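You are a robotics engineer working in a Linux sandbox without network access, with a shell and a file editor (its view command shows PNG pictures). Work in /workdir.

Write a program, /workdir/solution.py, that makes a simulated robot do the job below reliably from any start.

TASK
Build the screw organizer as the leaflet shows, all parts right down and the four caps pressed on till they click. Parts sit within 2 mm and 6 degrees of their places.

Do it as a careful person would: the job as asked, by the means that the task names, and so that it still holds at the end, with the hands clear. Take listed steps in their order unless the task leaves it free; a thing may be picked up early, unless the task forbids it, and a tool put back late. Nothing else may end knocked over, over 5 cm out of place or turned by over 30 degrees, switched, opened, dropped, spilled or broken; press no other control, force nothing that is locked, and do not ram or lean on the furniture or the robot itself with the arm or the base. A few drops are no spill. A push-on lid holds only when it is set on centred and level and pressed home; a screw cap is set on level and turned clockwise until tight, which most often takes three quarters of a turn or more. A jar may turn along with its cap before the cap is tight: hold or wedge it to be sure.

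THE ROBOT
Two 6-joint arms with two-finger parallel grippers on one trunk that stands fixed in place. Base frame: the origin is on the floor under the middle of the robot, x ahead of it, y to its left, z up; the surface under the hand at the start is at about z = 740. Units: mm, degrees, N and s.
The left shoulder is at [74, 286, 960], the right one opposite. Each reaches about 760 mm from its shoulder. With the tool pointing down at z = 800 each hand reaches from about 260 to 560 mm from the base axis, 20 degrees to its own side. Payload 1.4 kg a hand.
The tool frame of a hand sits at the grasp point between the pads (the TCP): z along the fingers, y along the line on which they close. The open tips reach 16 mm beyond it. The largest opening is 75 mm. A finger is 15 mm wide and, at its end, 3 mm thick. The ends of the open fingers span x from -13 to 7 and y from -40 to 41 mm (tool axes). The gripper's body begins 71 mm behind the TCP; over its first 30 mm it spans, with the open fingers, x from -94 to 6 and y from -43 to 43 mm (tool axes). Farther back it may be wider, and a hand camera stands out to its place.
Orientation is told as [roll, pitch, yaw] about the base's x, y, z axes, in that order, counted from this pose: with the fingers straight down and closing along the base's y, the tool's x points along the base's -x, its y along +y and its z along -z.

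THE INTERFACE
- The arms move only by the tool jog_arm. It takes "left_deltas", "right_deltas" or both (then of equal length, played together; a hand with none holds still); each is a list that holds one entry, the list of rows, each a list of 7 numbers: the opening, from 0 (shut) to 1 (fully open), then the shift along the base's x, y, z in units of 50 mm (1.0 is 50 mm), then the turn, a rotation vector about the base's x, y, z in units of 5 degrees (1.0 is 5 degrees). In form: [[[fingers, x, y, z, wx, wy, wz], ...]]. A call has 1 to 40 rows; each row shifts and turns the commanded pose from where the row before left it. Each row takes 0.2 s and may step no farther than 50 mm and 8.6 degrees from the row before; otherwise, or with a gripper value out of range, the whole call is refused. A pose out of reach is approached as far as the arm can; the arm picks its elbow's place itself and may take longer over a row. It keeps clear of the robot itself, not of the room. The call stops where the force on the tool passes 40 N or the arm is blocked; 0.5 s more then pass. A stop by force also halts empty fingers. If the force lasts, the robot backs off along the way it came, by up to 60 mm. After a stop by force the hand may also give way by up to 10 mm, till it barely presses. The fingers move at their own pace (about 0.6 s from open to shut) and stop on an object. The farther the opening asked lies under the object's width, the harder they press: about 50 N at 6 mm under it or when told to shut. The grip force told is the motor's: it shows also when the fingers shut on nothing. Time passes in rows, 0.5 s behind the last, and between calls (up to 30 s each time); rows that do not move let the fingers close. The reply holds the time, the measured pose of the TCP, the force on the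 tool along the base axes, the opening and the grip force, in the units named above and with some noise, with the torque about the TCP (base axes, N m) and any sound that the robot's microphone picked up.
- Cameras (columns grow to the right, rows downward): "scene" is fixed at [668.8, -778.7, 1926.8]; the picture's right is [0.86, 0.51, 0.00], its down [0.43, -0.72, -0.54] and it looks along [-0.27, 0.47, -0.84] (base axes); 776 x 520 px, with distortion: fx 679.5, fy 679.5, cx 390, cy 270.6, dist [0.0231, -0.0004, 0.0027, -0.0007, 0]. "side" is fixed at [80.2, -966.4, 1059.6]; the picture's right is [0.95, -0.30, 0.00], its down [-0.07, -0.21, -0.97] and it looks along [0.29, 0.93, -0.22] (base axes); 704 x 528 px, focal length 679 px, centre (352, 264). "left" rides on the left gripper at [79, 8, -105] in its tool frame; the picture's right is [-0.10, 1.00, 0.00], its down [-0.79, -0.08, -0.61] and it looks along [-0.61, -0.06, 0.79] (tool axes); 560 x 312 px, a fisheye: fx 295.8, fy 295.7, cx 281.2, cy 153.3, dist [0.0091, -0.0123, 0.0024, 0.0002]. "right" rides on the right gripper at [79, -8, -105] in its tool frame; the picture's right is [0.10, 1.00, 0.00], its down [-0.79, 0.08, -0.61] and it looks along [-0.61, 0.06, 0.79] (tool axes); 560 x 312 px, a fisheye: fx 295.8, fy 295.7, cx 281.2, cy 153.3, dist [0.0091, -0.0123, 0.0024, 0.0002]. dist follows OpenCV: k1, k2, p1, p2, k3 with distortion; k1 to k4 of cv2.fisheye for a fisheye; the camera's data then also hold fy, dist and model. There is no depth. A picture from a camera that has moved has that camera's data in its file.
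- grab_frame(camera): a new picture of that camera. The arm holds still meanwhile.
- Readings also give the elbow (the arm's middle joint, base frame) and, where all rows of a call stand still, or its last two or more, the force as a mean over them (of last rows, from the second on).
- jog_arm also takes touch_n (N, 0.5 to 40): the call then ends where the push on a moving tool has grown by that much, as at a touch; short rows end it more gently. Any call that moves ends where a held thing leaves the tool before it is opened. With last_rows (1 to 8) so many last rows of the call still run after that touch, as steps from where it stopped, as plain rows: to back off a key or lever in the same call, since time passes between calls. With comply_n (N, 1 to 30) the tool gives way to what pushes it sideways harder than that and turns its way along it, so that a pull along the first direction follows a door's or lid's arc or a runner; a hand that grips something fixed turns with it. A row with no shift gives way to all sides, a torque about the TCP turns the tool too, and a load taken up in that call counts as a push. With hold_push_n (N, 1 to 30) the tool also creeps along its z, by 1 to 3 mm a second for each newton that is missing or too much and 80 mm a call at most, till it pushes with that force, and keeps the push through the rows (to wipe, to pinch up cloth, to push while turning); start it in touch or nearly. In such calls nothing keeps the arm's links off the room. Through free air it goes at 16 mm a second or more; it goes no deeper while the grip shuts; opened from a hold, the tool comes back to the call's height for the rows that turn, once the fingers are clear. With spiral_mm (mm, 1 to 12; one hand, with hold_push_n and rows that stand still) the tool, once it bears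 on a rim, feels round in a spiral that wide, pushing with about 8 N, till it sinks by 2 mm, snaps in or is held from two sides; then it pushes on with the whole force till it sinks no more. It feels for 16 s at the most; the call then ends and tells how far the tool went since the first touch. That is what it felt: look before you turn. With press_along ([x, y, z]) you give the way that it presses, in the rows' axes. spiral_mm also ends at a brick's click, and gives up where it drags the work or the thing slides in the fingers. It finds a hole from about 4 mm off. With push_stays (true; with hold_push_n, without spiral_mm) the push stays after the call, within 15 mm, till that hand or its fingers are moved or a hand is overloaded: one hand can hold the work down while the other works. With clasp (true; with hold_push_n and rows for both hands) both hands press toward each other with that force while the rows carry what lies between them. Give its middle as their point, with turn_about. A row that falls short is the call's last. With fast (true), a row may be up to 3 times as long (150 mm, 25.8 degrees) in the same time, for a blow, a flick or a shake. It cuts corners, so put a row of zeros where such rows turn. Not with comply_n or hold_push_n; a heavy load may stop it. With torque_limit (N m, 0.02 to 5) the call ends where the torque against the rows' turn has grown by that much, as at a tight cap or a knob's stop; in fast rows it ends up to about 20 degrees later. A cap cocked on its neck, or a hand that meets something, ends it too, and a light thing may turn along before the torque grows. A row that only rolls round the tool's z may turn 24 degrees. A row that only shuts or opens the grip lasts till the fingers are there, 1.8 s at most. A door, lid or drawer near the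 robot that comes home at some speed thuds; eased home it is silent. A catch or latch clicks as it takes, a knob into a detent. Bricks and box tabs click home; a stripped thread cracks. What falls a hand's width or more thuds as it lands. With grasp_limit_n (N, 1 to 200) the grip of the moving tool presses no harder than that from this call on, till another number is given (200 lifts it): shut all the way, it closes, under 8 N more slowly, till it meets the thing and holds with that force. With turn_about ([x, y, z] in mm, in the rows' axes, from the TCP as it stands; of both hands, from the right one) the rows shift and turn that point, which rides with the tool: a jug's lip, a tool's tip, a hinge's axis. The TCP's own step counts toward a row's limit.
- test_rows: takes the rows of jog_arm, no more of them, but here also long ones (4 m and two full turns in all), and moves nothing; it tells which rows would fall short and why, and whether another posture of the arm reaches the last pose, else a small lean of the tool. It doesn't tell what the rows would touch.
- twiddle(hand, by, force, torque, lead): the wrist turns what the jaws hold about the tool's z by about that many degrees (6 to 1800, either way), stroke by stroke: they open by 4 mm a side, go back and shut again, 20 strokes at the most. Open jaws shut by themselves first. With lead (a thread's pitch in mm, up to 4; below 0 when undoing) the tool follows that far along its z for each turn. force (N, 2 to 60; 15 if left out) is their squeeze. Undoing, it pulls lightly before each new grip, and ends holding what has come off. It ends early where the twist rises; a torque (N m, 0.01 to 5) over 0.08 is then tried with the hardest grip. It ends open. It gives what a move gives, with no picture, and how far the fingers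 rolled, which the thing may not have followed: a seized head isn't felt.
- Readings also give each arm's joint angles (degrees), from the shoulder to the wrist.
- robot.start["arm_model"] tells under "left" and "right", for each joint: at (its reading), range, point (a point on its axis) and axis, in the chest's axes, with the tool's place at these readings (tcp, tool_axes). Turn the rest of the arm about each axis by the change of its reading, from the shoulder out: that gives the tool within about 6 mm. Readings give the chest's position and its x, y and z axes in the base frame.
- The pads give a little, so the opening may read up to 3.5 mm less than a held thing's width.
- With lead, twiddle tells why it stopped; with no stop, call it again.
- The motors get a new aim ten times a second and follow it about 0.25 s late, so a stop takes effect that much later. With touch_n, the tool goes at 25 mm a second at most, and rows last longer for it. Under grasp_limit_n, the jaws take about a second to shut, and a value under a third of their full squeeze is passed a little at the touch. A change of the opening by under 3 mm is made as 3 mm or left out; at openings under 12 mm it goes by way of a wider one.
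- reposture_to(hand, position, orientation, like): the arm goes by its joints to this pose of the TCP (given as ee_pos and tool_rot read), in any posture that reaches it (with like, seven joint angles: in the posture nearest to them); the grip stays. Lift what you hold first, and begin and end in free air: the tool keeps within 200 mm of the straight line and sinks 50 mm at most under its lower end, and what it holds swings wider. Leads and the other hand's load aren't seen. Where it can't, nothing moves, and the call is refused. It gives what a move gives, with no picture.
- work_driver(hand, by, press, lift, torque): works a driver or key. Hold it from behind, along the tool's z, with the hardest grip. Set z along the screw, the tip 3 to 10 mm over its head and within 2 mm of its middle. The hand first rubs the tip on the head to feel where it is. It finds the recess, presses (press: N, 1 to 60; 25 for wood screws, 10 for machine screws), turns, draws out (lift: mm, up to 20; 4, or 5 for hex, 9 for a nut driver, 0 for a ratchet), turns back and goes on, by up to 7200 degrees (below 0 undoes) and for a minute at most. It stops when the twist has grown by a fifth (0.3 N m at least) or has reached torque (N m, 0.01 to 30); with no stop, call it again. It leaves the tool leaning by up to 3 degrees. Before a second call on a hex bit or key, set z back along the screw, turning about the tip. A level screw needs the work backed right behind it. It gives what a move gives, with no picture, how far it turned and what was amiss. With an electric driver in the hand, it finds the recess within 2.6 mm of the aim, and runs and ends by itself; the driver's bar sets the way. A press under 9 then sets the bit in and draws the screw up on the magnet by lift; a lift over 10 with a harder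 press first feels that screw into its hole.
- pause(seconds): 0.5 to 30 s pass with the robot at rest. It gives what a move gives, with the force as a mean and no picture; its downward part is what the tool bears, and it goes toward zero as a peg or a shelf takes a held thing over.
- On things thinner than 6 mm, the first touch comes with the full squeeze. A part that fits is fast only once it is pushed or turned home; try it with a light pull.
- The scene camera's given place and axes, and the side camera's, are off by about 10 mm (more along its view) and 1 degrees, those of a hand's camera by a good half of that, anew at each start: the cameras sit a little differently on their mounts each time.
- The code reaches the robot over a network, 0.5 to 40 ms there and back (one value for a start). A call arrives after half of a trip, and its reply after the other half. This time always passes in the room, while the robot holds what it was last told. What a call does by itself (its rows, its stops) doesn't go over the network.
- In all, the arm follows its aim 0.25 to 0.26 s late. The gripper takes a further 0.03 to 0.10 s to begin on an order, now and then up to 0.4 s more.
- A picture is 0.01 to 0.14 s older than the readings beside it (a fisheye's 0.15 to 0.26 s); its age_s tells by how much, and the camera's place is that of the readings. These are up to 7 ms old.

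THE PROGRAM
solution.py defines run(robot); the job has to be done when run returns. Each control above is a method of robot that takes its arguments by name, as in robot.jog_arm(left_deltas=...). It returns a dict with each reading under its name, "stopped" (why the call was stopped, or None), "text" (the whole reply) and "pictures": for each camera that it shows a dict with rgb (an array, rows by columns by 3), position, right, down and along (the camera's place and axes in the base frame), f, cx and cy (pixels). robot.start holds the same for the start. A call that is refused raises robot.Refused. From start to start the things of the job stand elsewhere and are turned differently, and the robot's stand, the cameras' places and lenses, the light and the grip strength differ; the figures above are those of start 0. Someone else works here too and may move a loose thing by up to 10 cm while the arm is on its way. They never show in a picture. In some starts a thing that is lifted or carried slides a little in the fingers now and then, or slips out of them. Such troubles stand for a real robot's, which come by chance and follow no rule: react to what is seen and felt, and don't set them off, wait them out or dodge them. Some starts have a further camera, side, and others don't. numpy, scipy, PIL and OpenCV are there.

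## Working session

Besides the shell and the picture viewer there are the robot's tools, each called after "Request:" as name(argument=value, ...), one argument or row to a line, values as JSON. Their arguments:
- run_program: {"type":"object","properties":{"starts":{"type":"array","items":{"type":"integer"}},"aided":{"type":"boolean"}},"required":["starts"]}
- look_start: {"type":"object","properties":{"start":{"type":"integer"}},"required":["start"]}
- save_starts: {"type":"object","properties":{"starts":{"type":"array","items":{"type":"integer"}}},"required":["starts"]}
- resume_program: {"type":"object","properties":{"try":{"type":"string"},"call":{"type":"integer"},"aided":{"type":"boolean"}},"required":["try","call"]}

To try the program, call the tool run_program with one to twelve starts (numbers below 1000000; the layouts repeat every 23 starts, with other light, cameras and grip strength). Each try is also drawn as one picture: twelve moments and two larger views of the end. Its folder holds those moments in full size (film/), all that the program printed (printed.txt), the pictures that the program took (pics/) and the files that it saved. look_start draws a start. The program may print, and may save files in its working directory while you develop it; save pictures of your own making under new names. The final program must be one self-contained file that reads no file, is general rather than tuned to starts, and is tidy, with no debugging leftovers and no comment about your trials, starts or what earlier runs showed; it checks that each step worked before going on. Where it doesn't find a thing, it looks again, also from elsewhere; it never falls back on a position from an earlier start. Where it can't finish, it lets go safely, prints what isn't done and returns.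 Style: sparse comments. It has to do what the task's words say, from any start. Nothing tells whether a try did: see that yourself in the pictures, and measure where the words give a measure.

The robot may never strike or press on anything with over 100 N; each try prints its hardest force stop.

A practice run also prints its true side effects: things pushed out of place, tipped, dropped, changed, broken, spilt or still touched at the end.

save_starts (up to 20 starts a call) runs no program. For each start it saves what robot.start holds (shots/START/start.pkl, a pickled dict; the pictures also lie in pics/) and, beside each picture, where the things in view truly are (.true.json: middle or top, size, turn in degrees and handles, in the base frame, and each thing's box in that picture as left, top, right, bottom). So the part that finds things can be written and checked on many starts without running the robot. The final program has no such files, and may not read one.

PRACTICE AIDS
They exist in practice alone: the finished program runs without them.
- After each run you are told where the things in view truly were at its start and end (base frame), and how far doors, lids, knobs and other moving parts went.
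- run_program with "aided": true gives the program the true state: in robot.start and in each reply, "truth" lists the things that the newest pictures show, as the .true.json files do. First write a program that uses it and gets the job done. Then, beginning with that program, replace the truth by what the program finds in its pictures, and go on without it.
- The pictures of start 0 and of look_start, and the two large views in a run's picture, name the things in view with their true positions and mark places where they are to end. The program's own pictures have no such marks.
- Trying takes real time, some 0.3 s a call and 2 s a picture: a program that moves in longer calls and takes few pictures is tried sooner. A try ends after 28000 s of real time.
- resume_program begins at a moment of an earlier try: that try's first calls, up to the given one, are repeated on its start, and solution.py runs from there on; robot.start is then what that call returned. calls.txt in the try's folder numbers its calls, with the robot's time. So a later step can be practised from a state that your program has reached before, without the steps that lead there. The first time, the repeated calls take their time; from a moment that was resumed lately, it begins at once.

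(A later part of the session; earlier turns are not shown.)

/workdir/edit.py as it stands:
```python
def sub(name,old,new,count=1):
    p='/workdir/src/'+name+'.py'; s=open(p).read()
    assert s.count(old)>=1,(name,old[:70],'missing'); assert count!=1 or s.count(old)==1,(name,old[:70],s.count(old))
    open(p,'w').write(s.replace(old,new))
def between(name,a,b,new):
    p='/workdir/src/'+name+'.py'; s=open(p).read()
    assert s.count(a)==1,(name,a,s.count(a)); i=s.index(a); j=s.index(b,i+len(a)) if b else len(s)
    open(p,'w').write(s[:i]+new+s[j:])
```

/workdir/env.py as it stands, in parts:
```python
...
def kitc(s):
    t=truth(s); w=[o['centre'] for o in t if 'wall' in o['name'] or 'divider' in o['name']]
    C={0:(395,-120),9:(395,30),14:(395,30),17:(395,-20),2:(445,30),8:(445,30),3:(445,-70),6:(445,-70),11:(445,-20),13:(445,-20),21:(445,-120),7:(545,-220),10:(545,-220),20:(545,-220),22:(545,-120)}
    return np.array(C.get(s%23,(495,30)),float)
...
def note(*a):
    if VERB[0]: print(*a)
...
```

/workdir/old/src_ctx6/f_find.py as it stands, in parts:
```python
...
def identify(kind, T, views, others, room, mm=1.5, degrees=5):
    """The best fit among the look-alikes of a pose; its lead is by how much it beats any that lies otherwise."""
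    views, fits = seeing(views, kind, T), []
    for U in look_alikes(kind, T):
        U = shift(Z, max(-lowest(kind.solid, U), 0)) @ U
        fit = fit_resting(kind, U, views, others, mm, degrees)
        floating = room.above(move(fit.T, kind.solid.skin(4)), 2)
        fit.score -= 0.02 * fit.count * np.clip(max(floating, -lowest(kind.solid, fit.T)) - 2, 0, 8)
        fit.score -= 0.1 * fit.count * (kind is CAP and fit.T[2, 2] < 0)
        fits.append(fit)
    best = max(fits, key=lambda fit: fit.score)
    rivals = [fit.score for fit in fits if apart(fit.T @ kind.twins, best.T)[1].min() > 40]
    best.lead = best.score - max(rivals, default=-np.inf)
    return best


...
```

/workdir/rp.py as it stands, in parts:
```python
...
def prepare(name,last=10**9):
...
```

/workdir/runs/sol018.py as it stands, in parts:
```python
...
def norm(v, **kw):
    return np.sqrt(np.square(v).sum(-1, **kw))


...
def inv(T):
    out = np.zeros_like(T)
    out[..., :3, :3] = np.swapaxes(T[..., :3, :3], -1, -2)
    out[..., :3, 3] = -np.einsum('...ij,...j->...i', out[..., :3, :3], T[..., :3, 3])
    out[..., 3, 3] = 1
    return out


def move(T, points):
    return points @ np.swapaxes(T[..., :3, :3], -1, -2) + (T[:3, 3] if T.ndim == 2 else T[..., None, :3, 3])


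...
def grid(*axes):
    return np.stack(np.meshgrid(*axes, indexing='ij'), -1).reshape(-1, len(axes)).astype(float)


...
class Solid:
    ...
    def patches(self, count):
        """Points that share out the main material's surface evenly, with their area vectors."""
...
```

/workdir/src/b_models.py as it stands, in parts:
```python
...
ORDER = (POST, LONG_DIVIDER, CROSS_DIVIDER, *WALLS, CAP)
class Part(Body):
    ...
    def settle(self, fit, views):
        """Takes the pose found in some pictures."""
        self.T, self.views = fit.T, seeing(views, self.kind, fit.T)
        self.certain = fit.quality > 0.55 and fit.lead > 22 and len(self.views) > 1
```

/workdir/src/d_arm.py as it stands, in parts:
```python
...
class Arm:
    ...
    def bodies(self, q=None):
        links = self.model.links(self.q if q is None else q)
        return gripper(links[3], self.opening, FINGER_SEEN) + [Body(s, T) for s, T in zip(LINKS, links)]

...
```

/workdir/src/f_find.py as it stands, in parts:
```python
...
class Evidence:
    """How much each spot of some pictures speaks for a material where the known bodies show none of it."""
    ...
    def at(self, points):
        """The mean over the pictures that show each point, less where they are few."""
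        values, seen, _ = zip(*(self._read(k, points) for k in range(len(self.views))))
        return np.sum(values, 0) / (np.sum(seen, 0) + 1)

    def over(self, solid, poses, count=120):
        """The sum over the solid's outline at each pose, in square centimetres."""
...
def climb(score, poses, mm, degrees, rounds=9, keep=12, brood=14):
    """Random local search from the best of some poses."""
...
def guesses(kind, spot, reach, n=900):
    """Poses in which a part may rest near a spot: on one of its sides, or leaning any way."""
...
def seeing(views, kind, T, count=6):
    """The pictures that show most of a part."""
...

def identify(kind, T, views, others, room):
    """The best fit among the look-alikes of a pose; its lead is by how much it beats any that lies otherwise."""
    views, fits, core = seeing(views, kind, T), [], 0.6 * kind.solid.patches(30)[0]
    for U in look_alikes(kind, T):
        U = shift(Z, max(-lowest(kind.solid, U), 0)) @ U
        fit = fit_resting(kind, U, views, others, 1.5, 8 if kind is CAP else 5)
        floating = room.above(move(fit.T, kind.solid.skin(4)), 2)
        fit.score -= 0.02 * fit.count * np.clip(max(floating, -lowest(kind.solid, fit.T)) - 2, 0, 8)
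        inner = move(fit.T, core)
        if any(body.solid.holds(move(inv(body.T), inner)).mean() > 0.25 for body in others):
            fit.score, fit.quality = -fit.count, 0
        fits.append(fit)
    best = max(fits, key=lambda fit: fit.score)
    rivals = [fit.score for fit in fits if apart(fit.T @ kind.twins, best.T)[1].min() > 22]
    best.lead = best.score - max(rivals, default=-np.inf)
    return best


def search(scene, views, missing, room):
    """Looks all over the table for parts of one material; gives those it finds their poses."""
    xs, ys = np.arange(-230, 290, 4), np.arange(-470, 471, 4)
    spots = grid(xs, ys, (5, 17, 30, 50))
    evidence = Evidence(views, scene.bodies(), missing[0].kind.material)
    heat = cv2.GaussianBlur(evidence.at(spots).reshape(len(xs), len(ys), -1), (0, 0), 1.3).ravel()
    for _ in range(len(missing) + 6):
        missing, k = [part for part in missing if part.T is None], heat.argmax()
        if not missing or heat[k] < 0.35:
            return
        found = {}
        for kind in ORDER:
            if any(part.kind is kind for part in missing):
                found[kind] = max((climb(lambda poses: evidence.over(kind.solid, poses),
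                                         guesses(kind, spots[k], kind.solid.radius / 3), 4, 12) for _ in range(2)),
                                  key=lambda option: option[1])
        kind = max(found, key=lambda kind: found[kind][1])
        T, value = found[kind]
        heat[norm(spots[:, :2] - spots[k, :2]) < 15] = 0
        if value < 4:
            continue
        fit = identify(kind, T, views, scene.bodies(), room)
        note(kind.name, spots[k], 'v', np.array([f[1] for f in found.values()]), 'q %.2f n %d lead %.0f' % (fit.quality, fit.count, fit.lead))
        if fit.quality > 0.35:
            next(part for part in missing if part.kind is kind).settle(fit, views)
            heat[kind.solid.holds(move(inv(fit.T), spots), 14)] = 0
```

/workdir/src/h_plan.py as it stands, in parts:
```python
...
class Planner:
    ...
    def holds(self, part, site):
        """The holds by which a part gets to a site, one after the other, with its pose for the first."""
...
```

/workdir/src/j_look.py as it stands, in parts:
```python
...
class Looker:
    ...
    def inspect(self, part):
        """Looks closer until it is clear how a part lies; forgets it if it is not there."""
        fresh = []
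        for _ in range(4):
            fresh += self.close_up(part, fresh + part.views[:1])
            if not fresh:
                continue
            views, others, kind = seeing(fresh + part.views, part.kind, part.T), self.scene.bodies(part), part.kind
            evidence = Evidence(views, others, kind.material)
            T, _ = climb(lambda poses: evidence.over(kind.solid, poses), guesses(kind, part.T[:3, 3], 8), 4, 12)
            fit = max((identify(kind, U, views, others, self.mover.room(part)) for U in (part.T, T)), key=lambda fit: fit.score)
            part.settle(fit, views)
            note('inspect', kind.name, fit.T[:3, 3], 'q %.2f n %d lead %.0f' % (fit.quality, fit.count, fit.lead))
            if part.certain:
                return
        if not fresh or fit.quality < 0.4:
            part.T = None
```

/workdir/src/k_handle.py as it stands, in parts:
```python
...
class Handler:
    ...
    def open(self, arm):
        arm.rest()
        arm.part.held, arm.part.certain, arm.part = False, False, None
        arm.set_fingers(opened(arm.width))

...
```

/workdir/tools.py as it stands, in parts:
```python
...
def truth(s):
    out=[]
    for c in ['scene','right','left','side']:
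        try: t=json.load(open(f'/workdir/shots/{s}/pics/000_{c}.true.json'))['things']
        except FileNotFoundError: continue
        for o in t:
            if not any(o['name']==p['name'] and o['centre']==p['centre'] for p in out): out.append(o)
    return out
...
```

```bash
cd /workdir; python - <<'E'
import glob,re
from env import *
for d in sorted(glob.glob('runs/01[1-5]*')):
    s=int(d.split('start')[1].split('_')[0]); t=truth(s%23); c=np.array([np.array(o['centre'])[:2]-kitc(s) for o in t if 'cap' in o['name']]); tl=[o['tilt'] for o in t if 'cap' in o['name']]
    out=[]
    try: L=open(d+'/dev.txt').read()
    except: continue
    for m in re.finditer(r'^inspect cap \[(.*)\] q (\S+) n (\d+) lead (\S+)',L,re.M):
        p=np.array(m[1].split(),float); k=norm(c-p[:2]).argmin(); out.append('%s(d%.0f t%.0f)'%(m[2],norm(c[k]-p[:2]),tl[k]))
    if out: print(d[5:],s%23,' '.join(out))
E
```

```text
012_start9 9 0.70(d0 t0)
013_start15 15 0.51(d410 t142) 0.52(d410 t142) 0.43(d411 t142) 0.48(d412 t142) 0.45(d410 t142) 0.16(d409 t142) 0.33(d411 t142) 0.25(d410 t142) 0.50(d2 t142) 0.49(d2 t142) 0.50(d2 t142) 0.45(d2 t142) 0.57(d3 t142) 0.47(d1 t142) 0.51(d2 t142) 0.54(d2 t142)
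013_start21 21 0.52(d0 t0) 0.51(d0 t0) 0.51(d0 t0) 0.52(d1 t0) 0.45(d3 t0) 0.43(d0 t0) 0.46(d0 t0) 0.49(d0 t0) 0.50(d0 t0) 0.50(d0 t0) 0.51(d0 t0) 0.51(d0 t0) 0.59(d5 t0) 0.62(d0 t0)
014_start55 9 0.82(d0 t0)
014_start57 11 0.77(d0 t0)
014_start59 13 0.74(d1 t34) 0.76(d1 t34) 0.80(d1 t180) 0.80(d1 t180) 0.82(d1 t180)
014_start67 21 0.38(d449 t7) 0.28(d449 t7) 0.22(d450 t7) 0.29(d451 t7)
015_start70 1 0.70(d2 t34)
015_start74 5 0.73(d1 t34)
015_start75 6 0.47(d397 t25) 0.45(d398 t25) 0.46(d399 t25) 0.37(d399 t25) 0.33(d671 t25) 0.30(d682 t25) 0.25(d682 t25) 0.19(d683 t25) 0.49(d396 t25) 0.43(d398 t25) 0.38(d396 t25) 0.43(d396 t25) 0.34(d635 t25) 0.33(d638 t25) 0.31(d638 t25) 0.28(d637 t25) 0.00(d395 t25) 0.00(d395 t25) 0.00(d396 t25) 0.00(d397 t25)
015_start86 17 0.48(d506 t0) 0.52(d506 t0) 0.52(d505 t0) 0.51(d505 t0) 0.66(d503 t0) 0.60(d501 t0) 0.53(d501 t0) 0.46(d505 t0) 0.61(d504 t0) 0.57(d504 t0)
```

```bash
cd /workdir; grep -v "trim\|cam \|travel" runs/015_start75/dev.txt | head -75 | cut -c1-170; python - <<'E'
from env import *
for s in range(23):
    print(s,[(np.round(np.array(o['centre'])-[*kitc(s),740]).astype(int).tolist(),round(o['tilt'])) for o in truth(s) if 'cap' in o['name'] and abs(o['centre'][2]-762)>1])
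E
```

```text
kit [-0.01 -0.04  0.    0.   -0.    0.  ] q 0.80 n 817
sweep left [-15.21  28.24  89.22  66.42   3.61 -23.69] err [-0.07 -0.05  0.1  -0.23 -0.21 -0.02] q 0.78 n 982 True
sweep left [-48.83  25.33  89.84  65.39  -1.91 -52.06] err [ 0.12  0.12  0.29 -0.15  0.2  -0.07] q 0.76 n 828 True
sweep left [-24.35  43.15  68.98  45.97  10.94 -68.04] err [ 0.04 -0.33  0.52 -0.11 -0.12  0.1 ] q 0.83 n 593 True
sweep right [-20.94  17.85 103.89  53.56   1.64 -11.34] err [ 0.03  0.    0.04 -0.03 -0.22 -0.05] q 0.79 n 816 True
sweep right [-16.2   19.54  99.87  75.7  -14.09 -11.23] err [-0.2   0.   -0.02  0.1   0.1   0.14] q 0.77 n 949 True
sweep right [-10.43  27.09  87.24  63.    -2.97 -27.32] err [ 0.12 -0.26  0.31 -0.04 -0.15  0.05] q 0.80 n 1031 True
corner post [  42. -146.   17.] v [79.07 63.21] q 0.34 n 227 lead 12
corner post [150. 230.   5.] v [98.1  51.91] q 0.79 n 202 lead 21
cap [-138. -234.   17.] v [ 6.77 38.48] q 0.84 n 226 lead 35
cap [ -30. -198.   17.] v [16.53 52.65] q 0.78 n 292 lead 38
corner post [154. 290.   5.] v [90.69 48.26] q 0.81 n 174 lead 37
corner post [  82. -166.   30.] v [78.4  45.77] q 0.36 n 229 lead 6
corner post [-154.  358.   17.] v [64.19 30.97] q 0.84 n 184 lead 39
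cap [-166.  186.   50.] v [33.57] q 0.53 n 189 lead 3
cap [-162.  402.   50.] v [29.97] q 0.00 n 0 lead 0
cap [-190.  406.   50.] v [26.26] q 0.00 n 0 lead 0
cap [190. 470.  50.] v [27.39] q 0.40 n 96 lead 11
inspect corner post [158.3  227.79  11.81] q 0.81 n 249 lead 67
inspect corner post [  60.6  -154.75   20.17] q 0.44 n 300 lead 11
inspect corner post [  59.58 -153.37   23.37] q 0.35 n 422 lead 3
inspect corner post [  65.89 -157.56   14.74] q 0.35 n 340 lead 16
inspect corner post [  68.89 -159.24   18.24] q 0.31 n 487 lead 113
inspect cap [-164.74  195.08   58.87] q 0.47 n 291 lead 24
inspect cap [-164.12  197.23   61.51] q 0.45 n 424 lead 49
inspect cap [-164.3   197.89   64.21] q 0.46 n 493 lead 45
inspect cap [-164.34  197.17   65.3 ] q 0.37 n 468 lead 7
inspect cap [207.52 504.36  32.58] q 0.33 n 140 lead 1
inspect cap [217.37 513.11  24.03] q 0.30 n 165 lead 11
inspect cap [217.67 513.4   19.97] q 0.25 n 182 lead 1
inspect cap [219.3  514.35  14.8 ] q 0.19 n 197 lead 22
sweep left [-22.32  56.54  45.9   69.86 -17.02  96.38] err [-0.06  0.47  0.57  0.06  0.15 -0.11] q 0.79 n 608 True
sweep left [-17.23  42.85  71.91  68.74 -29.37  38.76] err [ 0.08  0.25 -0.24 -0.2   0.26  0.03] q 0.84 n 725 True
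sweep right [ 14.5   18.02 121.33  46.32  37.52 -85.73] err [-0.02 -0.27  0.31 -0.25 -0.32  0.16] q 0.79 n 819 True
sweep right [  16.75   32.29  103.21   31.28   44.69 -101.52] err [-0.02  0.05 -0.07  0.29 -0.11  0.21] q 0.76 n 726 True
corner post [  42. -146.   17.] v [106.26  80.02] q 0.39 n 261 lead 14
cap [-162.  190.   50.] v [51.09] q 0.52 n 257 lead 44
cap [190. 470.  50.] v [36.25] q 0.37 n 128 lead 7
inspect corner post [  59.47 -154.93   15.45] q 0.34 n 250 lead 32
inspect corner post [  52.15 -153.14   15.64] q 0.28 n 339 lead 5
inspect corner post [  63.45 -154.78   20.28] q 0.39 n 473 lead 22
inspect corner post [  64.35 -156.73   18.27] q 0.31 n 507 lead 18
inspect cap [-164.96  193.71   59.12] q 0.49 n 316 lead 4
inspect cap [-164.8   196.45   61.73] q 0.43 n 371 lead 6
inspect cap [-166.55  192.58   61.96] q 0.38 n 407 lead 15
inspect cap [-166.25  192.54   61.57] q 0.43 n 418 lead 30
inspect cap [190.33 471.78  49.64] q 0.34 n 179 lead 4
inspect cap [196.09 473.62  24.16] q 0.33 n 181 lead 20
inspect cap [198.12 472.76  24.69] q 0.31 n 250 lead 48
inspect cap [199.36 472.26  22.45] q 0.28 n 247 lead 17
sweep left [ -6.05  52.87  48.75  64.17 -14.78  44.73] err [ 0.07 -0.04  0.59 -0.32  0.24  0.03] q 0.80 n 695 True
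sweep left [ 6.6  33.74 88.1  72.71 13.   26.29] err [ 0.08  0.34 -0.23  0.26  0.12  0.37] q 0.80 n 860 True
sweep right [  25.58   34.03   94.75   21.38   15.92 -107.6 ] err [-0.14  0.02  0.12 -0.03  0.11  0.18] q 0.66 n 611 True
sweep right [ -3.28  45.44  69.5   61.6   18.88 -99.88] err [-0.14  0.05 -0.26  0.11  0.01 -0.02] q 0.78 n 670 True
corner post [  42. -146.   17.] v [138.55 109.57] q 0.29 n 334 lead 171
corner post [  86. -166.   30.] v [111.46  93.54] q 0.00 n 278 lead 1
corner post [-166.  186.   30.] v [56.28 54.86] q 0.86 n 370 lead 49
cap [174. 470.  50.] v [53.09] q 0.33 n 208 lead 10
cap [  30. -134.   30.] v [109.95] q 0.76 n 297 lead 39
inspect cap [-166.63  192.     58.01] q 0.00 n 27 lead 6
inspect cap [-162.71  194.48   39.8 ] q 0.00 n 6 lead 22
inspect cap [-162.37  195.9    37.97] q 0.00 n 1 lead 2
inspect cap [-164.14  195.28   37.01] q 0.00 n 27 lead 1
sweep left [ -8.47  -0.18 126.29  56.71  19.66   7.36] err [ 0.02  0.13 -0.25  0.12  0.18 -0.11] q 0.76 n 544 True
sweep left [-19.29  40.77  85.72  38.    36.96 -94.78] err [ 0.03 -0.42  0.73 -0.87 -0.08 -0.34] q 0.75 n 462 True
sweep right [  4.7   21.12 106.01  71.05 -14.03  29.87] err [ 0.08 -0.15  0.39 -0.4   0.13  0.23] q 0.80 n 704 True
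sweep right [-10.86  24.73 110.56  32.3  -27.11  19.25] err [-0.01  0.05 -0.22  0.08  0.1   0.02] q 0.76 n 800 True
cap [  86. -166.   30.] v [117.26] q 0.82 n 337 lead 87
=== step 0 call 118 t 380.1 real 708 cpu 130
kit [ 0.07 -0.43 -0.    0.   -0.    0.01] q 0.79 n 774
costs corner post [[8.4, 8.6, 8.8, 8.5], [8.4, 8.4, 8.8, 8.5], [0.8, 0.9, 0.8, 1.1], [8.4, 8.4, 8.5, 8.4]] [[2, 2], [1, 1], [3, 3], [0, 0]]
holds corner post 0.8 [('left', [3.0, 0.0, 14.0], [-0.38, 0.0, -0.92])]
  sight [-0.09  0.14  0.34 -0.59  0.28  0.23] q 0.83 n 121
    line left [-0.45  0.28 -0.62]
  sight [ 0.25  0.01 -0.29 -0.71  0.05 -0.31] q 0.84 n 144
0 [([-135, -113, 11], 0), ([139, -107, 11], 0)]
1 [([-165, -201, 11], 180), ([-28, -197, 20], 34), ([141, -131, 11], 0)]
2 [([-143, -183, 11], 0), ([-59, -201, 20], 0), ([136, -140, 11], 0)]
3 [([-172, -201, 11], 0), ([-37, -145, 20], 24)]
4 [([-132, -232, 11], 0), ([-25, -212, 20], 0), ([138, -136, 11], 0)]
5 [([-103, -202, 20], 34), ([155, -133, 11], 0)]
6 [([-139, -235, 11], 0), ([-30, -193, 20], 34), ([40, -145, 20], 25)]
7 [([125, -101, 11], 34)]
8 [([-99, -215, 20], 0)]
9 [([-131, -261, 11], 0), ([148, -171, 11], 0)]
10 [([-136, -216, 11], 34), ([133, -147, 11], 34)]
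11 [([-139, -160, 11], 0), ([135, -82, 11], 34)]
12 [([-138, -103, 11], 0), ([147, -93, 11], 0)]
13 [([-125, -161, 11], 34), ([174, -147, 11], 180)]
14 [([-168, -208, 11], 0)]
15 [([-142, -214, 11], 0), ([157, -108, 15], 142)]
16 [([-160, -225, 11], 0)]
17 [([-171, -239, 11], 180), ([136, -145, 11], 0)]
18 [([-176, -235, 11], 0)]
19 [([-144, -171, 11], 180), ([132, -167, 11], 0)]
20 [([-153, -120, 11], 0), ([-58, -199, 20], 34), ([137, -82, 11], 34)]
21 [([-124, -94, 11], 34), ([-53, -207, 20], 0), ([121, -127, 11], 7)]
22 [([-125, -151, 11], 34)]
```

```bash
cd /workdir; cat src/c_vision.py
```

```text
# ---------------------------------------------------------------- pictures

ALBEDO = np.array([[180, 176, 170], [84, 96, 86], [200, 176, 128], [165, 95, 58], [128, 86, 66], [25, 25, 26],
                   [130, 125, 120]], float)
# Log red over green, log green over blue and log green of each material, against those of lit pine.
LIT = np.array([[-.07, -.18, .05], [-.16, -.13, -.55], [0, 0, .1], [.29, .16, -.3], [.2, .01, -.6], [-.11, -.24, -1.1]])
SHADED = np.array([[-.04, -.12, -.8], [-.15, -.1, -1.4], [.08, .2, -1], [.42, .42, -1.4], [.3, .18, -1.7], [-.08, -.2, -3]])
TINT_SD = np.array([0.04, 0.06, 0.2])
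GAMMA, EDGE_SHRINK = 1.6, 0.2


def sample(image, pixels):
    pixels = np.asarray(pixels, np.float32)
    flat = pixels.reshape(-1, 2)
    flat = np.vstack([flat, np.zeros((256 - len(flat) % 256, 2), np.float32)]).reshape(-1, 256, 2)
    out = cv2.remap(image, flat, None, cv2.INTER_LINEAR, borderMode=cv2.BORDER_REPLICATE)
    return out.reshape((-1,) + image.shape[2:])[:pixels.size // 2].reshape(pixels.shape[:-1] + image.shape[2:])


class View:
    """A picture with its lens. T is the camera's pose; robot holds the arms' bodies in the camera's frame."""

    def __init__(self, picture):
        rgb = np.float32(picture['rgb'][..., :3])
        self.size = np.array(rgb.shape[1::-1])
        self.f = np.array([picture['f'], picture.get('fy', picture['f'])], float)
        self.c = np.array([picture['cx'], picture['cy']], float)
        self.fisheye = picture.get('model') == 'fisheye'
        self.k = np.r_[np.asarray(picture.get('dist', []), float), np.zeros(5)][:5]
        self.T = self.told = frame(picture['down'], picture['along'], picture['position'])
        self.robot, self.placed, self.cov = [], True, spread(0.5, 0.03)
        grey = rgb[::4, ::4].mean(2)
        self.smooth = cv2.GaussianBlur(rgb, (0, 0), 0.6) * np.float32(120 / np.percentile(grey, 68))
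        self.cast = np.array([0.13, 0.25, 5.0])

    def _bend(self, xy):
        r2 = (xy ** 2).sum(-1, keepdims=True)
        k = self.k
        if self.fisheye:
            return xy * (1 + r2 * (k[0] + r2 * (k[1] + r2 * (k[2] + r2 * k[3]))))
        r2 = np.minimum(r2, 2.0)
        return xy * (1 + r2 * (k[0] + r2 * (k[1] + r2 * k[4])) + 2 * (xy @ k[[3, 2]])[..., None]) + r2 * k[[3, 2]]

    def project(self, points, T=None):
        p = move(inv(self.T if T is None else T), points)
        if self.fisheye:
            r = norm(p[..., :2], keepdims=True) + 1e-9
            xy = p[..., :2] / r * np.minimum(np.arctan2(r, p[..., 2:]), 1.5)
        else:
            xy = p[..., :2] / np.maximum(p[..., 2:], 1e-3)
        return self._bend(xy) * self.f + self.c

    def rays(self, pixels):
        goal = (pixels - self.c) / self.f
        xy = goal.copy()
        for _ in range(4):
            xy += goal - self._bend(xy)
        if self.fisheye:
            r = norm(xy, keepdims=True) + 1e-9
            d = np.concatenate([xy / r * np.sin(r), np.cos(r)], -1)
        else:
            d = unit(np.concatenate([xy, np.ones_like(xy[..., :1])], -1))
        return d @ self.T[:3, :3].T

    def shows(self, pixels, margin=2):
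        return ((pixels >= margin) & (pixels <= self.size - 1 - margin)).all(-1)

    @property
    def eye(self):
        return self.T[:3, 3]

    @property
    def blockers(self):
        return [Body(b.solid, self.T @ b.T) for b in self.robot]

    @blockers.setter
    def blockers(self, bodies):
        self.robot = [Body(b.solid, inv(self.T) @ b.T) for b in bodies]

    def doubt(self, cov):
        """How many pixels the picture may be off for a covariance of the camera's pose."""
        points = self.eye + 300 * self.rays(self.size * grid((0.2, 0.8), (0.2, 0.6)))
        moved = self.project(points, nudge(self.T, np.linalg.cholesky(cov).T)) - self.project(points)
        return np.sqrt((moved ** 2).sum(0).mean())

    def hits(self, bodies, pixels):
        return Hits(list(bodies) + self.blockers, self.eye, self.rays(pixels))

    def tint(self, pixels):
        r, g, b = np.moveaxis(np.log(sample(self.smooth, pixels) + 4), -1, 0)
        return np.stack([r - g, g - b, g], -1) - self.cast

    def tune(self, bodies):
        """Takes the colour cast and exposure from the upward faces of what is known to be in view."""
        pixels = grid(*[np.arange(4, n, 10) for n in self.size])
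        hits = self.hits(bodies, pixels)
        ok = (hits.material <= PINE) & (hits.normal[:, 2] > 0.9) & ~hits.recess
        if ok.sum() > 15:
            self.cast = self.cast + np.median(self.tint(pixels[ok]) - LIT[hits.material[ok]], 0) + [0, 0, 0.1]

    def odds(self, pixels):
        """How well the colour at each pixel fits each material."""
        tint = np.float32(self.tint(pixels) / TINT_SD)
        fits = np.full(tint.shape[:-1] + (UNKNOWN + 1,), 0.005, np.float32)
        for m, (lit, way) in enumerate(zip(np.float32(LIT / TINT_SD), np.float32((SHADED - LIT) / TINT_SD))):
            off = tint - lit
            off -= np.clip(off @ way / (way @ way), 0, 1)[..., None] * way
            fits[..., m] = (1 + (off * off).sum(-1) / 6) ** -4
        return fits / fits.sum(-1, keepdims=True)


# ---------------------------------------------------------------- fitting models to picture edges

class Outline:
    """The visible edges of some bodies in one view, each point with the picture's edges found across it.

    share is a point's weight: those on one edge have a part of their error in common.
    """

    def __init__(self, view, bodies, others, pivot, reach, spacing):
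        rows = []
        for k, body in enumerate(bodies):
            near = max(norm(move(body.T, body.solid.centre) - view.eye) - body.solid.radius, 60)
            p, w, r, s, e = (a[body.solid.edges[2] < view.f[0] / near / spacing * 1.3] for a in body.solid.edges)
            rows.append((move(body.T, p), w @ body.T[:3, :3].T, r, s, e + 1000 * k, np.full(len(p), k)))
        P, ways, ranks, soft, edge, owner = map(np.concatenate, zip(*rows))
        u = view.project(P)
        along = view.project(P + ways * 0.1) - u
        keep = view.shows(u, 4) & (ranks < norm(along) * 10 / spacing)
        P, u, along, owner, soft, edge = (a[keep] for a in (P, u, unit(along), owner, soft, edge))
        n = along[:, ::-1] * [1, -1]
        beside = np.vstack([u - 0.4 * n, u + 0.4 * n])
        hits = view.hits(list(bodies) + list(others), beside)
        off_face = ((view.eye + view.rays(beside) * hits.depth[:, None] - np.vstack([P, P])) * hits.normal).sum(1)
        up = hits.normal[:, 2]
        light = (0.68 + np.where(up > 0, 0.32, 0.25) * up) * np.where(hits.recess, 0.62, 1)
        colour, material, depth, body, normal = (a.reshape((2, len(P)) + a.shape[1:]) for a in (
            ALBEDO[hits.material] * light[:, None], hits.material, hits.depth, hits.body, hits.normal))
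        distance = norm(P - view.eye)
        slack = 0.5 + 5 * distance / view.f[0]
        own = ((abs(depth - distance) < slack) | (abs(off_face).reshape(2, -1) < 0.05)) & (body == owner)
        black = bodies[0].solid.adds[0].material == BLACK
        keep = own.any(0) & (own | (depth > distance - slack)).all(0) & ((material == BLACK).sum(0) == black)
        alike = (material[0] == material[1]) & (soft | ((normal[0] * normal[1]).sum(1) > 0.7) & (norm(colour[1] - colour[0]) < 20))
        keep &= ~(own.all(0) & alike)
        self.points, self.pixels, self.normals = P[keep], u[keep], n[keep]
        self.material, self.contrast = material[:, keep], (colour[1] - colour[0])[keep]
        self.border = self.material[0] != self.material[1]
        self.sure = black | self.border & (self.material != UNKNOWN).all(0)
        self.worth = np.where(self.sure, 1, 0.5 * self.border)
        self.share = np.where(self.border, 1, 0.5) / (1 + 0.3 * np.bincount(edge[keep])[edge[keep]])
        self.slope = np.stack([((view.project(self.points + 0.1 * a) - self.pixels) * self.normals).sum(1) * 10
                               for a in (X, Y, Z)], 1)
        self.J = self.about(pivot)
        self._search(view, reach)
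        self.offset += EDGE_SHRINK * (own[0, keep].astype(int) - own[1, keep])[:, None] * (not black)

    def about(self, pivot):
        """Pixels across the edge for a shift of the bodies and a turn about the pivot."""
        return np.hstack([self.slope, np.cross(self.points - pivot, self.slope)])

    def _search(self, view, reach):
        s = np.arange(-reach - 2, reach + 2.01, 0.5)
        u, n = self.pixels[:, None], self.normals[:, None]
        line = u + s[:, None] * n
        profile = sum(sample(view.smooth, line + k * n[..., ::-1] * [1, -1]) for k in (-1.2, 0, 1.2)) / 3
        if reach <= 5:
            level = profile.mean(1, keepdims=True) + 1
            profile = level * (profile / level) ** GAMMA / GAMMA
        step, grey = profile[:, 3:] - profile[:, :-3], unit(profile[:, 3:] + profile[:, :-3])
        s = (s[3:] + s[:-3]) / 2
        light = (step * grey).sum(-1, keepdims=True) * grey
        step = light + (step - light) * np.float32(np.where(self.border, 3, 1))[:, None, None]
        against = np.einsum('nsc,nc->ns', step - 0.4 * self.border[:, None, None] * light, self.contrast) < 0
        r = norm(step) * ~(against & (self.sure | ~self.border & (norm(self.contrast) > 25))[:, None])
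        peak = (r[:, 1:-1] > r[:, :-2]) & (r[:, 1:-1] >= r[:, 2:]) & view.shows(line[:, 2:-3], 2)
        strength = np.where(peak, r[:, 1:-1], 0)
        best = np.argsort(-strength, 1)[:, :2 + int(reach) // 5]
        rows = np.arange(len(r))[:, None]
        a, b, c = r[rows, best], r[rows, best + 1], r[rows, best + 2]
        self.offset = s[best + 1] + np.clip(0.25 * (a - c) / np.minimum(a - 2 * b + c, -1e-6), -0.5, 0.5)
        strength = strength[rows, best]
        self.weight = np.clip((strength - 4) / 12, 0, 1) * np.where(self.sure, 1, 0.6)[:, None]
        self.weight *= np.sqrt(np.maximum(strength, 0) / np.maximum(strength[:, :1], 1))
        for material, k in zip(self.material, (-2.2, 2.2)):
            odds = view.odds(u + (self.offset[..., None] + k) * n)[rows[:, 0], :, material]
            self.weight *= np.where(material[:, None] == UNKNOWN, 1, np.minimum(0.3 + 3 * odds, 1))

    def match(self, d, sigma):
        """For a model shift d: each point's nearest picture edge and how far it is trusted."""
        w = self.weight * np.exp(-0.5 * ((self.offset - (self.J @ d)[:, None]) / sigma) ** 2)
        total = w.sum(1)
        return (w * self.offset).sum(1) / (total + 1e-9), total / (total + 0.12)

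    def support(self, ds, sigma):
        moved = np.float32(self.J @ ds.T)
        best = np.zeros_like(moved)
        for o, w in zip(np.float32(self.offset.T), np.float32(self.weight.T)):
            np.maximum(best, w[:, None] * np.maximum(1 - ((moved - o[:, None]) / (2 * sigma)) ** 2, 0), out=best)
        return best.sum(0)


def settle(outlines, prior, cov, sigmas, d):
    """Robust least squares for one pose change; returns it with the information from the edges."""
    pull = np.linalg.inv(cov)
    for sigma in sigmas:
        H, g = np.zeros_like(cov), np.zeros_like(d)
        for o in outlines:
            target, w = o.match(d, sigma)
            w = w * o.share * 2.5 / sigma ** 2
            H += o.J.T @ (o.J * w[:, None])
            g += o.J.T @ (w * target)
        d = np.linalg.solve(H + pull, g + pull @ prior)
    return d, H


class Fit:
    """A pose refined from the prior (T, cov). outline(T, reach) gives the edges; each stage is a reach in pixels."""

    def __init__(self, prior, cov, outline, stages, tries=0, start=None):
        T = prior if start is None else start
        if tries:
            T = nudge(T, self._rough(outline(T, stages[0]), cov, stages[0], tries))
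            stages = stages[1:]
        for reach in stages:
            outlines = outline(T, reach)
            fine = max(reach / 10, 0.6)
            d, self.information = settle(outlines, gap(prior, T), cov,
                                         [*np.geomspace(max(reach / 2.5, 0.8), fine, 6), fine, fine], np.zeros(6))
            T = nudge(T, d)
        self.T = T
        self.cov = np.linalg.inv(self.information + np.linalg.inv(cov))
        found = np.concatenate([o.match(d, 0.8)[1] for o in outlines])
        worth = np.concatenate([o.worth for o in outlines])
        self.count, self.quality = worth.sum(), found @ worth / (worth.sum() + 5)
        self.score = (found - 0.2 - 0.25 * worth).sum()

    @staticmethod
    def _rough(outlines, cov, reach, tries):
        sigma = max(reach / 11, 1)
        ds = RANDOM.normal(size=(tries, 6)) @ np.linalg.cholesky(cov).T
        ds = ds[np.argsort(-sum(o.support(ds, sigma) for o in outlines))[:2 + tries // 200]]
        ds = np.array([settle(outlines, np.zeros(6), cov, sigma * np.geomspace(1.5, 0.5, 7), d)[0] for d in ds])
        return ds[np.argmax(sum(o.support(ds, sigma / 2) for o in outlines))]


def fit_camera(view, prior, cov, bodies, others, stages, tries=0, start=None):
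    def outline(T, reach):
        view.T = T
        o = Outline(view, bodies, others, view.eye, reach, 3 + reach / 5)
        o.J = -o.J
        return [o]

    fit = Fit(prior, cov, outline, stages, tries, start)
    view.T = fit.T
    return fit


def fit_bodies(build, T, cov, views, others, stages, tries=0):
    """Fits the pose T of whatever build(T) gives."""
    def outline(T, reach):
        return [Outline(view, build(T), others, T[:3, 3], reach, 2 + reach / 8) for view in views]

    return Fit(T, cov, outline, stages, tries)


def fit_part(solid, *args):
    return fit_bodies(lambda T: [Body(solid, T)], *args)


def lever(origin, point):
    """How a pose change told about an origin is told about another point."""
    L = np.eye(6)
    L[:3, 3:] = np.cross(np.eye(3), point - origin).T
    return L


class Bundle:
    """Fits some bodies together with the cameras that see them; the first body rides with the first camera.

    Each body comes with a pivot, the pose expected of it and the covariance of that about the pivot.
    """

    def __init__(self, bodies, pivots, expected, covs, views, others):
        self.bodies, self.pivots, self.expected, self.views, self.others = bodies, pivots, expected, views, others
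        self.prior = block_diag(*covs, *[view.cov for view in views])
        self.count = len(bodies)

    def change(self, k, point):
        """How the unknowns move the body k, told about a point."""
        J = np.zeros((6, len(self.prior) // 6, 6))
        J[:, k] = lever(self.pivots[k], point)
        if k == 0:
            J[:, self.count] = lever(self.views[0].eye, point)
        return J.reshape(6, -1)

    def outlines(self, reach):
        found = []
        for (k, body), (j, view) in itertools.product(enumerate(self.bodies), enumerate(self.views)):
            o = Outline(view, [body], [b for b in self.bodies if b is not body] + self.others, view.eye, reach, 2.2)
            J = o.J @ self.change(k, view.eye)
            J[:, 6 * (self.count + j):][:, :6] -= o.J
            o.J = J
            found.append(o)
        return found

    def foresee(self):
        """The covariance that pictures from these views would leave."""
        H = sum(o.J.T @ (o.J * (5 * o.share * np.where(o.sure, 1, np.minimum(norm(o.contrast) / 100, 0.4)))[:, None])
                for o in self.outlines(1))
        return np.linalg.inv(H + np.linalg.inv(self.prior))

    def fit(self):
        """Moves bodies and cameras to their best poses; gives each body's share of edges found."""
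        wanted = np.concatenate([np.linalg.solve(lever(pivot, body.T[:3, 3]), gap(T, body.T))
                                 for body, pivot, T in zip(self.bodies, self.pivots, self.expected)] + [np.zeros(6)] * len(self.views))
        for reach in (4, 2.5):
            outlines = self.outlines(reach)
            d, _ = settle(outlines, wanted, self.prior, [*np.geomspace(reach / 2.5, 0.6, 5), 0.6], 0 * wanted)
            wanted = wanted - d
            for k, body in enumerate(self.bodies):
                body.T = nudge(body.T, self.change(k, body.T[:3, 3]) @ d)
            for view, step in zip(self.views, d.reshape(-1, 6)[self.count:]):
                view.T = nudge(view.T, step)
        found, worth = np.array([(o.match(d, 0.8)[1] @ o.worth, o.worth.sum()) for o in outlines]).reshape(self.count, -1, 2).sum(1).T
        return found / (worth + 5)


def stages_for(pixels):
    """Search reaches and the number of trial poses for a doubt of so many pixels."""
    reach = float(np.clip(3 * pixels + 2.5, 3, 45))
    return [reach] + [r for r in (12, 5, 2.5) if r < reach * 0.7 or r < 3], int(reach * 40) if reach > 7 else 0
```

```bash
cd /workdir; cat > e5.py <<'E'
from edit import *
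between('f_find','def search(',None,'''def search(scene, views, missing, room):
    """Looks all over the table for parts of one material; gives those it finds their poses, the clear ones first."""
    def name(kind, fit):
        part = next((part for part in missing if part.T is None and part.kind is kind), None)
        if part is not None and not overlaps(kind, fit.T, scene.bodies()):
            part.settle(fit, views)

    xs, ys = np.arange(-230, 290, 4), np.arange(-440, 441, 4)
    spots, unclear = grid(xs, ys, (5, 17, 30, 50)), []
    evidence = Evidence(views, scene.bodies(), missing[0].kind.material)
    heat = cv2.GaussianBlur(evidence.at(spots).reshape(len(xs), len(ys), -1), (0, 0), 1.3).ravel()
    for _ in range(len(missing) + 8):
        k, options = heat.argmax(), []
        kinds = [kind for kind in ORDER if any(part.T is None and part.kind is kind for part in missing)]
        if not kinds or heat[k] < 0.35:
            break
        heat[norm(spots[:, :2] - spots[k, :2]) < 15] = 0
        for kind in kinds:
            T, value = max((climb(lambda poses: evidence.over(kind.solid, poses),
                                  guesses(kind, spots[k], kind.solid.radius / 3), 4, 12) for _ in range(2)),
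                           key=lambda option: option[1])
            if value > 4:
                fit = identify(kind, T, views, scene.bodies(), room)
                options.append((fit.score + 0.3 * value, kind, fit))
                note(kind.name, spots[k], 'v %.0f q %.2f n %d s %.0f lead %.0f' % (value, fit.quality, fit.count, fit.score, fit.lead))
        if options:
            _, kind, fit = max(options, key=lambda option: option[0])
            if fit.quality > 0.62:
                name(kind, fit)
                heat[kind.solid.holds(move(inv(fit.T), spots), 14)] = 0
            elif fit.quality > 0.35:
                unclear.append((kind, fit))
    for kind, fit in sorted(unclear, key=lambda option: -option[1].quality):
        name(kind, fit)
''')
sub('f_find','''def identify(kind''','''def overlaps(kind, T, others):
    core = move(T, 0.6 * kind.solid.patches(30)[0])
    return any(body.solid.holds(move(inv(body.T), core)).mean() > 0.15 for body in others)


def identify(kind''')
sub('f_find',"views, fits, core = seeing(views, kind, T), [], 0.6 * kind.solid.patches(30)[0]","views, fits = seeing(views, kind, T), []")
sub('f_find','''        inner = move(fit.T, core)
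        if any(body.solid.holds(move(inv(body.T), inner)).mean() > 0.25 for body in others):
''','''        if overlaps(kind, fit.T, others):
''')
sub('j_look','''            views, others, kind = seeing(fresh + part.views, part.kind, part.T), self.scene.bodies(part), part.kind
''','''            views, kind = seeing(fresh + part.views, part.kind, part.T), part.kind
            others = self.scene.bodies(*[p for p in self.scene.parts if not (p.certain or p.held) or p is part])
''')
sub('j_look','''        if not fresh or fit.quality < 0.4:
            part.T = None
''','''        if not fresh or fit.quality < (0.4 if part.kind.stock else max(0.6 - 0.07 * part.fails, 0.4)):
            part.T = None
            part.fails += 1
''')
E
PYTHONPATH=. python e5.py
cat > t84.py <<'E'
import sys,time; sys.path.insert(0,'/workdir')
from rp import *
import tools
def kitc(s):
    C={0:(395,-120),9:(395,30),14:(395,30),17:(395,-20),2:(445,30),8:(445,30),3:(445,-70),6:(445,-70),11:(445,-20),13:(445,-20),21:(445,-120),7:(545,-220),10:(545,-220),20:(545,-220),22:(545,-120)}
    return np.array(C.get(s%23,(495,30)),float)
for name in sys.argv[1:]:
    G,rob,go=prepare(name); s=int(name.split('start')[1]); new=dict(G)
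    def hook(scene,views,missing,room):
        new=G; exec(open('/workdir/src/f_find.py').read(),new); log=[]; new['note']=lambda *a:log.append(a); t0=time.time()
        new['search'](scene,views,missing,room); os.chdir('/workdir'); out=[]; bad=False
        for o in tools.truth(s%23):
            k='corner post' if 'corner post' in o['name'] else 'cap' if 'cap' in o['name'] else None
            if k:
                c=np.array(o['centre'])[:2]-kitc(s); P=[p for p in missing if p.kind.name==k and p.T is not None]
                p=min(P,key=lambda p:np.linalg.norm(p.T[:2,3]-c)); d=np.linalg.norm(p.T[:2,3]-c); out.append('%s%.0f%s'%(k[:2],d,'' if p.certain else '?')); bad|=d>5
        print(name,s%23,*out,'%.0fs'%(time.time()-t0),flush=True)
        if bad:
            for l in log: print('     ',*l)
        raise Done
    G['search']=hook; go()
E
ls runs | grep "01[45]_" | tr '\n' ' '; L=($(ls runs | grep "01[45]_")); (python t84.py ${L[@]:0:12} > /tmp/a.txt 2>&1 &); timeout 570 python t84.py $(echo ${L[@]:12} | sed 's/015_start75//') > /tmp/b.txt 2>&1; cat /tmp/a.txt /tmp/b.txt
```

```text
014_start46 014_start51 014_start53 014_start54 014_start55 014_start57 014_start59 014_start60 014_start67 015_start70 015_start71 015_start72 015_start73 015_start74 015_start75 015_start77 015_start78 015_start79 015_start80 015_start82 015_start86 ook
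    new['search'](scene,views,missing,room); os.chdir('/workdir'); out=[]; bad=False
    ~~~~~~~~~~~~~^^^^^^^^^^^^^^^^^^^^^^^^^^
  File "<string>", line 154, in search
  File "<string>", line 118, in identify
  File "<string>", line 74, in look_alikes
NameError: name 'CAP_TIPPED' is not defined

ook
    new['search'](scene,views,missing,room); os.chdir('/workdir'); out=[]; bad=False
    ~~~~~~~~~~~~~^^^^^^^^^^^^^^^^^^^^^^^^^^
  File "<string>", line 154, in search
  File "<string>", line 118, in identify
  File "<string>", line 74, in look_alikes
NameError: name 'CAP_TIPPED' is not defined

ook
    new['search'](scene,views,missing,room); os.chdir('/workdir'); out=[]; bad=False
    ~~~~~~~~~~~~~^^^^^^^^^^^^^^^^^^^^^^^^^^
  File "<string>", line 154, in search
  File "<string>", line 118, in identify
  File "<string>", line 74, in look_alikes
NameError: name 'CAP_TIPPED' is not defined

ook
    new['search'](scene,views,missing,room); os.chdir('/workdir'); out=[]; bad=False
    ~~~~~~~~~~~~~^^^^^^^^^^^^^^^^^^^^^^^^^^
  File "<string>", line 154, in search
  File "<string>", line 118, in identify
  File "<string>", line 74, in look_alikes
NameError: name 'CAP_TIPPED' is not defined

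ook
    new['search'](scene,views,missing,room); os.chdir('/workdir'); out=[]; bad=False
    ~~~~~~~~~~~~~^^^^^^^^^^^^^^^^^^^^^^^^^^
  File "<string>", line 154, in search
  File "<string>", line 118, in identify
  File "<string>", line 74, in look_alikes
NameError: name 'CAP_TIPPED' is not defined

ook
    new['search'](scene,views,missing,room); os.chdir('/workdir'); out=[]; bad=False
    ~~~~~~~~~~~~~^^^^^^^^^^^^^^^^^^^^^^^^^^
  File "<string>", line 154, in search
  File "<string>", line 118, in identify
  File "<string>", line 74, in look_alikes
NameError: name 'CAP_TIPPED' is not defined

ook
    new['search'](scene,views,missing,room); os.chdir('/workdir'); out=[]; bad=False
    ~~~~~~~~~~~~~^^^^^^^^^^^^^^^^^^^^^^^^^^
  File "<string>", line 154, in search
  File "<string>", line 118, in identify
  File "<string>", line 74, in look_alikes
NameError: name 'CAP_TIPPED' is not defined

ook
    new['search'](scene,views,missing,room); os.chdir('/workdir'); out=[]; bad=False
    ~~~~~~~~~~~~~^^^^^^^^^^^^^^^^^^^^^^^^^^
  File "<string>", line 154, in search
  File "<string>", line 118, in identify
  File "<string>", line 74, in look_alikes
NameError: name 'CAP_TIPPED' is not defined

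015_start70 1 co0 co0 co1 co0? ca0 ca1? ca0 ca0 25s
home 0
015_start71 2 co0 co0? co0 co0 ca0 ca0 ca0 ca0 21s
home 0
015_start72 3 co0 co1 co0 co0 ca0? ca1 ca0 ca0 28s
home 0
015_start73 4 co0 co0 co1 co0 ca0 ca0 ca0 ca0 22s
home 0
015_start74 5 co0 co0 co0? co0 ca1 ca0 ca0 ca0 26s
home 0
015_start77 8 co0 co0 co0 co0 ca0 ca0 ca0 ca0 26s
home 0
015_start78 9 co0 co0? co9? co0? ca0 ca0 ca0 ca0 34s
      corner post [ -30. -168.   30.] v 11 q 0.43 n 180 s 5 lead 27
      cap [ -30. -168.   30.] v 49 q 0.82 n 279 s 134 lead 44
      corner post [-130. -260.   17.] v 8 q 0.29 n 238 s -49 lead 1
      cap [-130. -260.   17.] v 38 q 0.83 n 218 s 115 lead 52
      corner post [-158.  340.   17.] v 46 q 0.83 n 156 s 104 lead 14
      cap [-158.  340.   17.] v 31 q 0.54 n 130 s 5 lead 7
      corner post [-142.  172.   50.] v 74 q 0.83 n 275 s 246 lead 40
      cap [-142.  172.   50.] v 41 q 0.46 n 226 s -38 lead 13
      corner post [  30. -168.   30.] v 15 q 0.00 n 175 s -175 lead 9
      cap [  30. -168.   30.] v 49 q 0.83 n 292 s 145 lead 50
      cap [ 150. -176.    5.] v 25 q 0.80 n 160 s 88 lead 35
      corner post [146. 264.  17.] v 42 q 0.78 n 117 s 130 lead 6
      corner post [-154.  364.    5.] v 47 q 0.00 n 30 s -30 lead 6
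      corner post [138. 204.  17.] v 21 q 0.46 n 46 s 18 lead 0
      corner post [126. 192.  30.] v 21 q 0.49 n 42 s 25 lead 5
      corner post [114. 176.  50.] v 20 q 0.58 n 52 s 45 lead 16
      corner post [-166.  308.   50.] v 50 q 0.00 n 24 s -24 lead 1
      corner post [  6. 440.  50.] v 61 q 0.16 n 108 s -37 lead 0
      corner post [150. 216.  30.] v 20 q 0.54 n 45 s 37 lead 1
      corner post [-150.  380.    5.] v 45 q 0.00 n 29 s -29 lead 0
      corner post [ 18. 428.  50.] v 59 q 0.20 n 97 s -33 lead 8
home 0
015_start79 10 co0 co0 co1? co0 ca2 ca0 ca0 ca2 27s
home 0
015_start80 11 co0 co0 co7? co55? ca0 ca0 ca0 ca2 34s
      corner post [-150.  288.   30.] v 122 q 0.81 n 262 s 250 lead 58
      cap [-150.  288.   30.] v 68 q 0.46 n 225 s -39 lead 18
      corner post [ -26. -164.   17.] v 34 q 0.00 n 269 s -269 lead 13
      cap [ -26. -164.   17.] v 56 q 0.81 n 277 s 137 lead 39
      corner post [-138. -160.   17.] v 7 q 0.38 n 261 s -36 lead 2
      cap [-138. -160.   17.] v 45 q 0.85 n 239 s 122 lead 32
      corner post [-170.  180.   30.] v 96 q 0.78 n 287 s 243 lead 23
      cap [-170.  180.   30.] v 53 q 0.43 n 244 s -48 lead 28
      corner post [  30. -168.   30.] v 13 q 0.38 n 206 s -25 lead 5
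      cap [  30. -168.   30.] v 52 q 0.81 n 285 s 137 lead 48
      corner post [130. 364.  30.] v 54 q 0.39 n 124 s -8 lead 10
      cap [130. 364.  30.] v 25 q 0.46 n 109 s -6 lead 5
      corner post [158. 348.   5.] v 53 q 0.41 n 127 s -2 lead 7
      cap [158. 348.   5.] v 22 q 0.35 n 98 s -1 lead 1
      cap [134. -84.  17.] v 22 q 0.82 n 297 s 114 lead 54
      corner post [162. 320.  50.] v 52 q 0.34 n 112 s -5 lead 5
      corner post [118. 376.  50.] v 42 q 0.34 n 121 s 4 lead 7
      corner post [134. 340.  50.] v 53 q 0.41 n 112 s -11 lead 4
      corner post [174. 308.  50.] v 46 q 0.45 n 109 s 27 lead 13
      corner post [146. 360.  17.] v 51 q 0.35 n 111 s -5 lead 6
      corner post [174. 344.  17.] v 53 q 0.39 n 114 s -16 lead 6
      corner post [150. 332.  30.] v 51 q 0.32 n 114 s -8 lead 1
      corner post [178. 324.  17.] v 48 q 0.39 n 116 s -23 lead 1
home 0
015_start82 13 co0 co0 co0? co0? ca1 ca0 ca0 ca1 32s
home 0
015_start86 17 co0? co22? co1 co0 ca159 ca0 ca0 ca0 35s
      corner post [ -30. -168.   30.] v 20 q 0.28 n 251 s -100 lead 107
      cap [ -30. -168.   30.] v 59 q 0.84 n 290 s 155 lead 39
      corner post [-42. 216.  17.] v 76 q 0.72 n 177 s 175 lead 10
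      cap [-42. 216.  17.] v 36 q 0.46 n 201 s 14 lead 9
      corner post [  30. -168.   30.] v 23 q 0.00 n 113 s -113 lead 2
      cap [  30. -168.   30.] v 57 q 0.82 n 295 s 155 lead 55
      cap [ 134. -144.   17.] v 29 q 0.84 n 168 s 93 lead 44
      corner post [126. 196.  17.] v 64 q 0.78 n 171 s 240 lead 66
      cap [126. 196.  17.] v 41 q 0.52 n 157 s 18 lead 6
      corner post [-174.  320.   17.] v 7 q 0.57 n 29 s 13 lead 1
      cap [-174.  320.   17.] v 6 q 0.65 n 40 s 13 lead 1
      corner post [-190.  292.   50.] v 6 q 0.57 n 28 s 13 lead 0
      cap [-190.  292.   50.] v 6 q 0.67 n 37 s 8 lead 0
      corner post [178. 284.  50.] v 50 q 0.78 n 143 s 193 lead 43
      cap [178. 284.  50.] v 25 q 0.54 n 96 s 24 lead 4
      corner post [-178.  304.   30.] v 6 q 0.55 n 29 s 14 lead 2
      cap [-178.  304.   30.] v 6 q 0.67 n 40 s 6 lead 1
      corner post [-170.  336.    5.] v 7 q 0.56 n 29 s 13 lead 0
      cap [-170.  336.    5.] v 6 q 0.66 n 40 s 13 lead 1
      corner post [ 30. 440.  50.] v 52 q 0.21 n 83 s -20 lead 3
      corner post [-26. 440.  50.] v 52 q 0.23 n 91 s -22 lead 4
      corner post [ 10. 440.  50.] v 52 q 0.24 n 84 s -17 lead 13
      corner post [234. 440.  50.] v 90 q 0.23 n 121 s -31 lead 8
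      corner post [ 46. 440.  50.] v 52 q 0.17 n 86 s -26 lead 7
      corner post [-82. 440.  50.] v 48 q 0.19 n 85 s -43 lead 3
home 0
```

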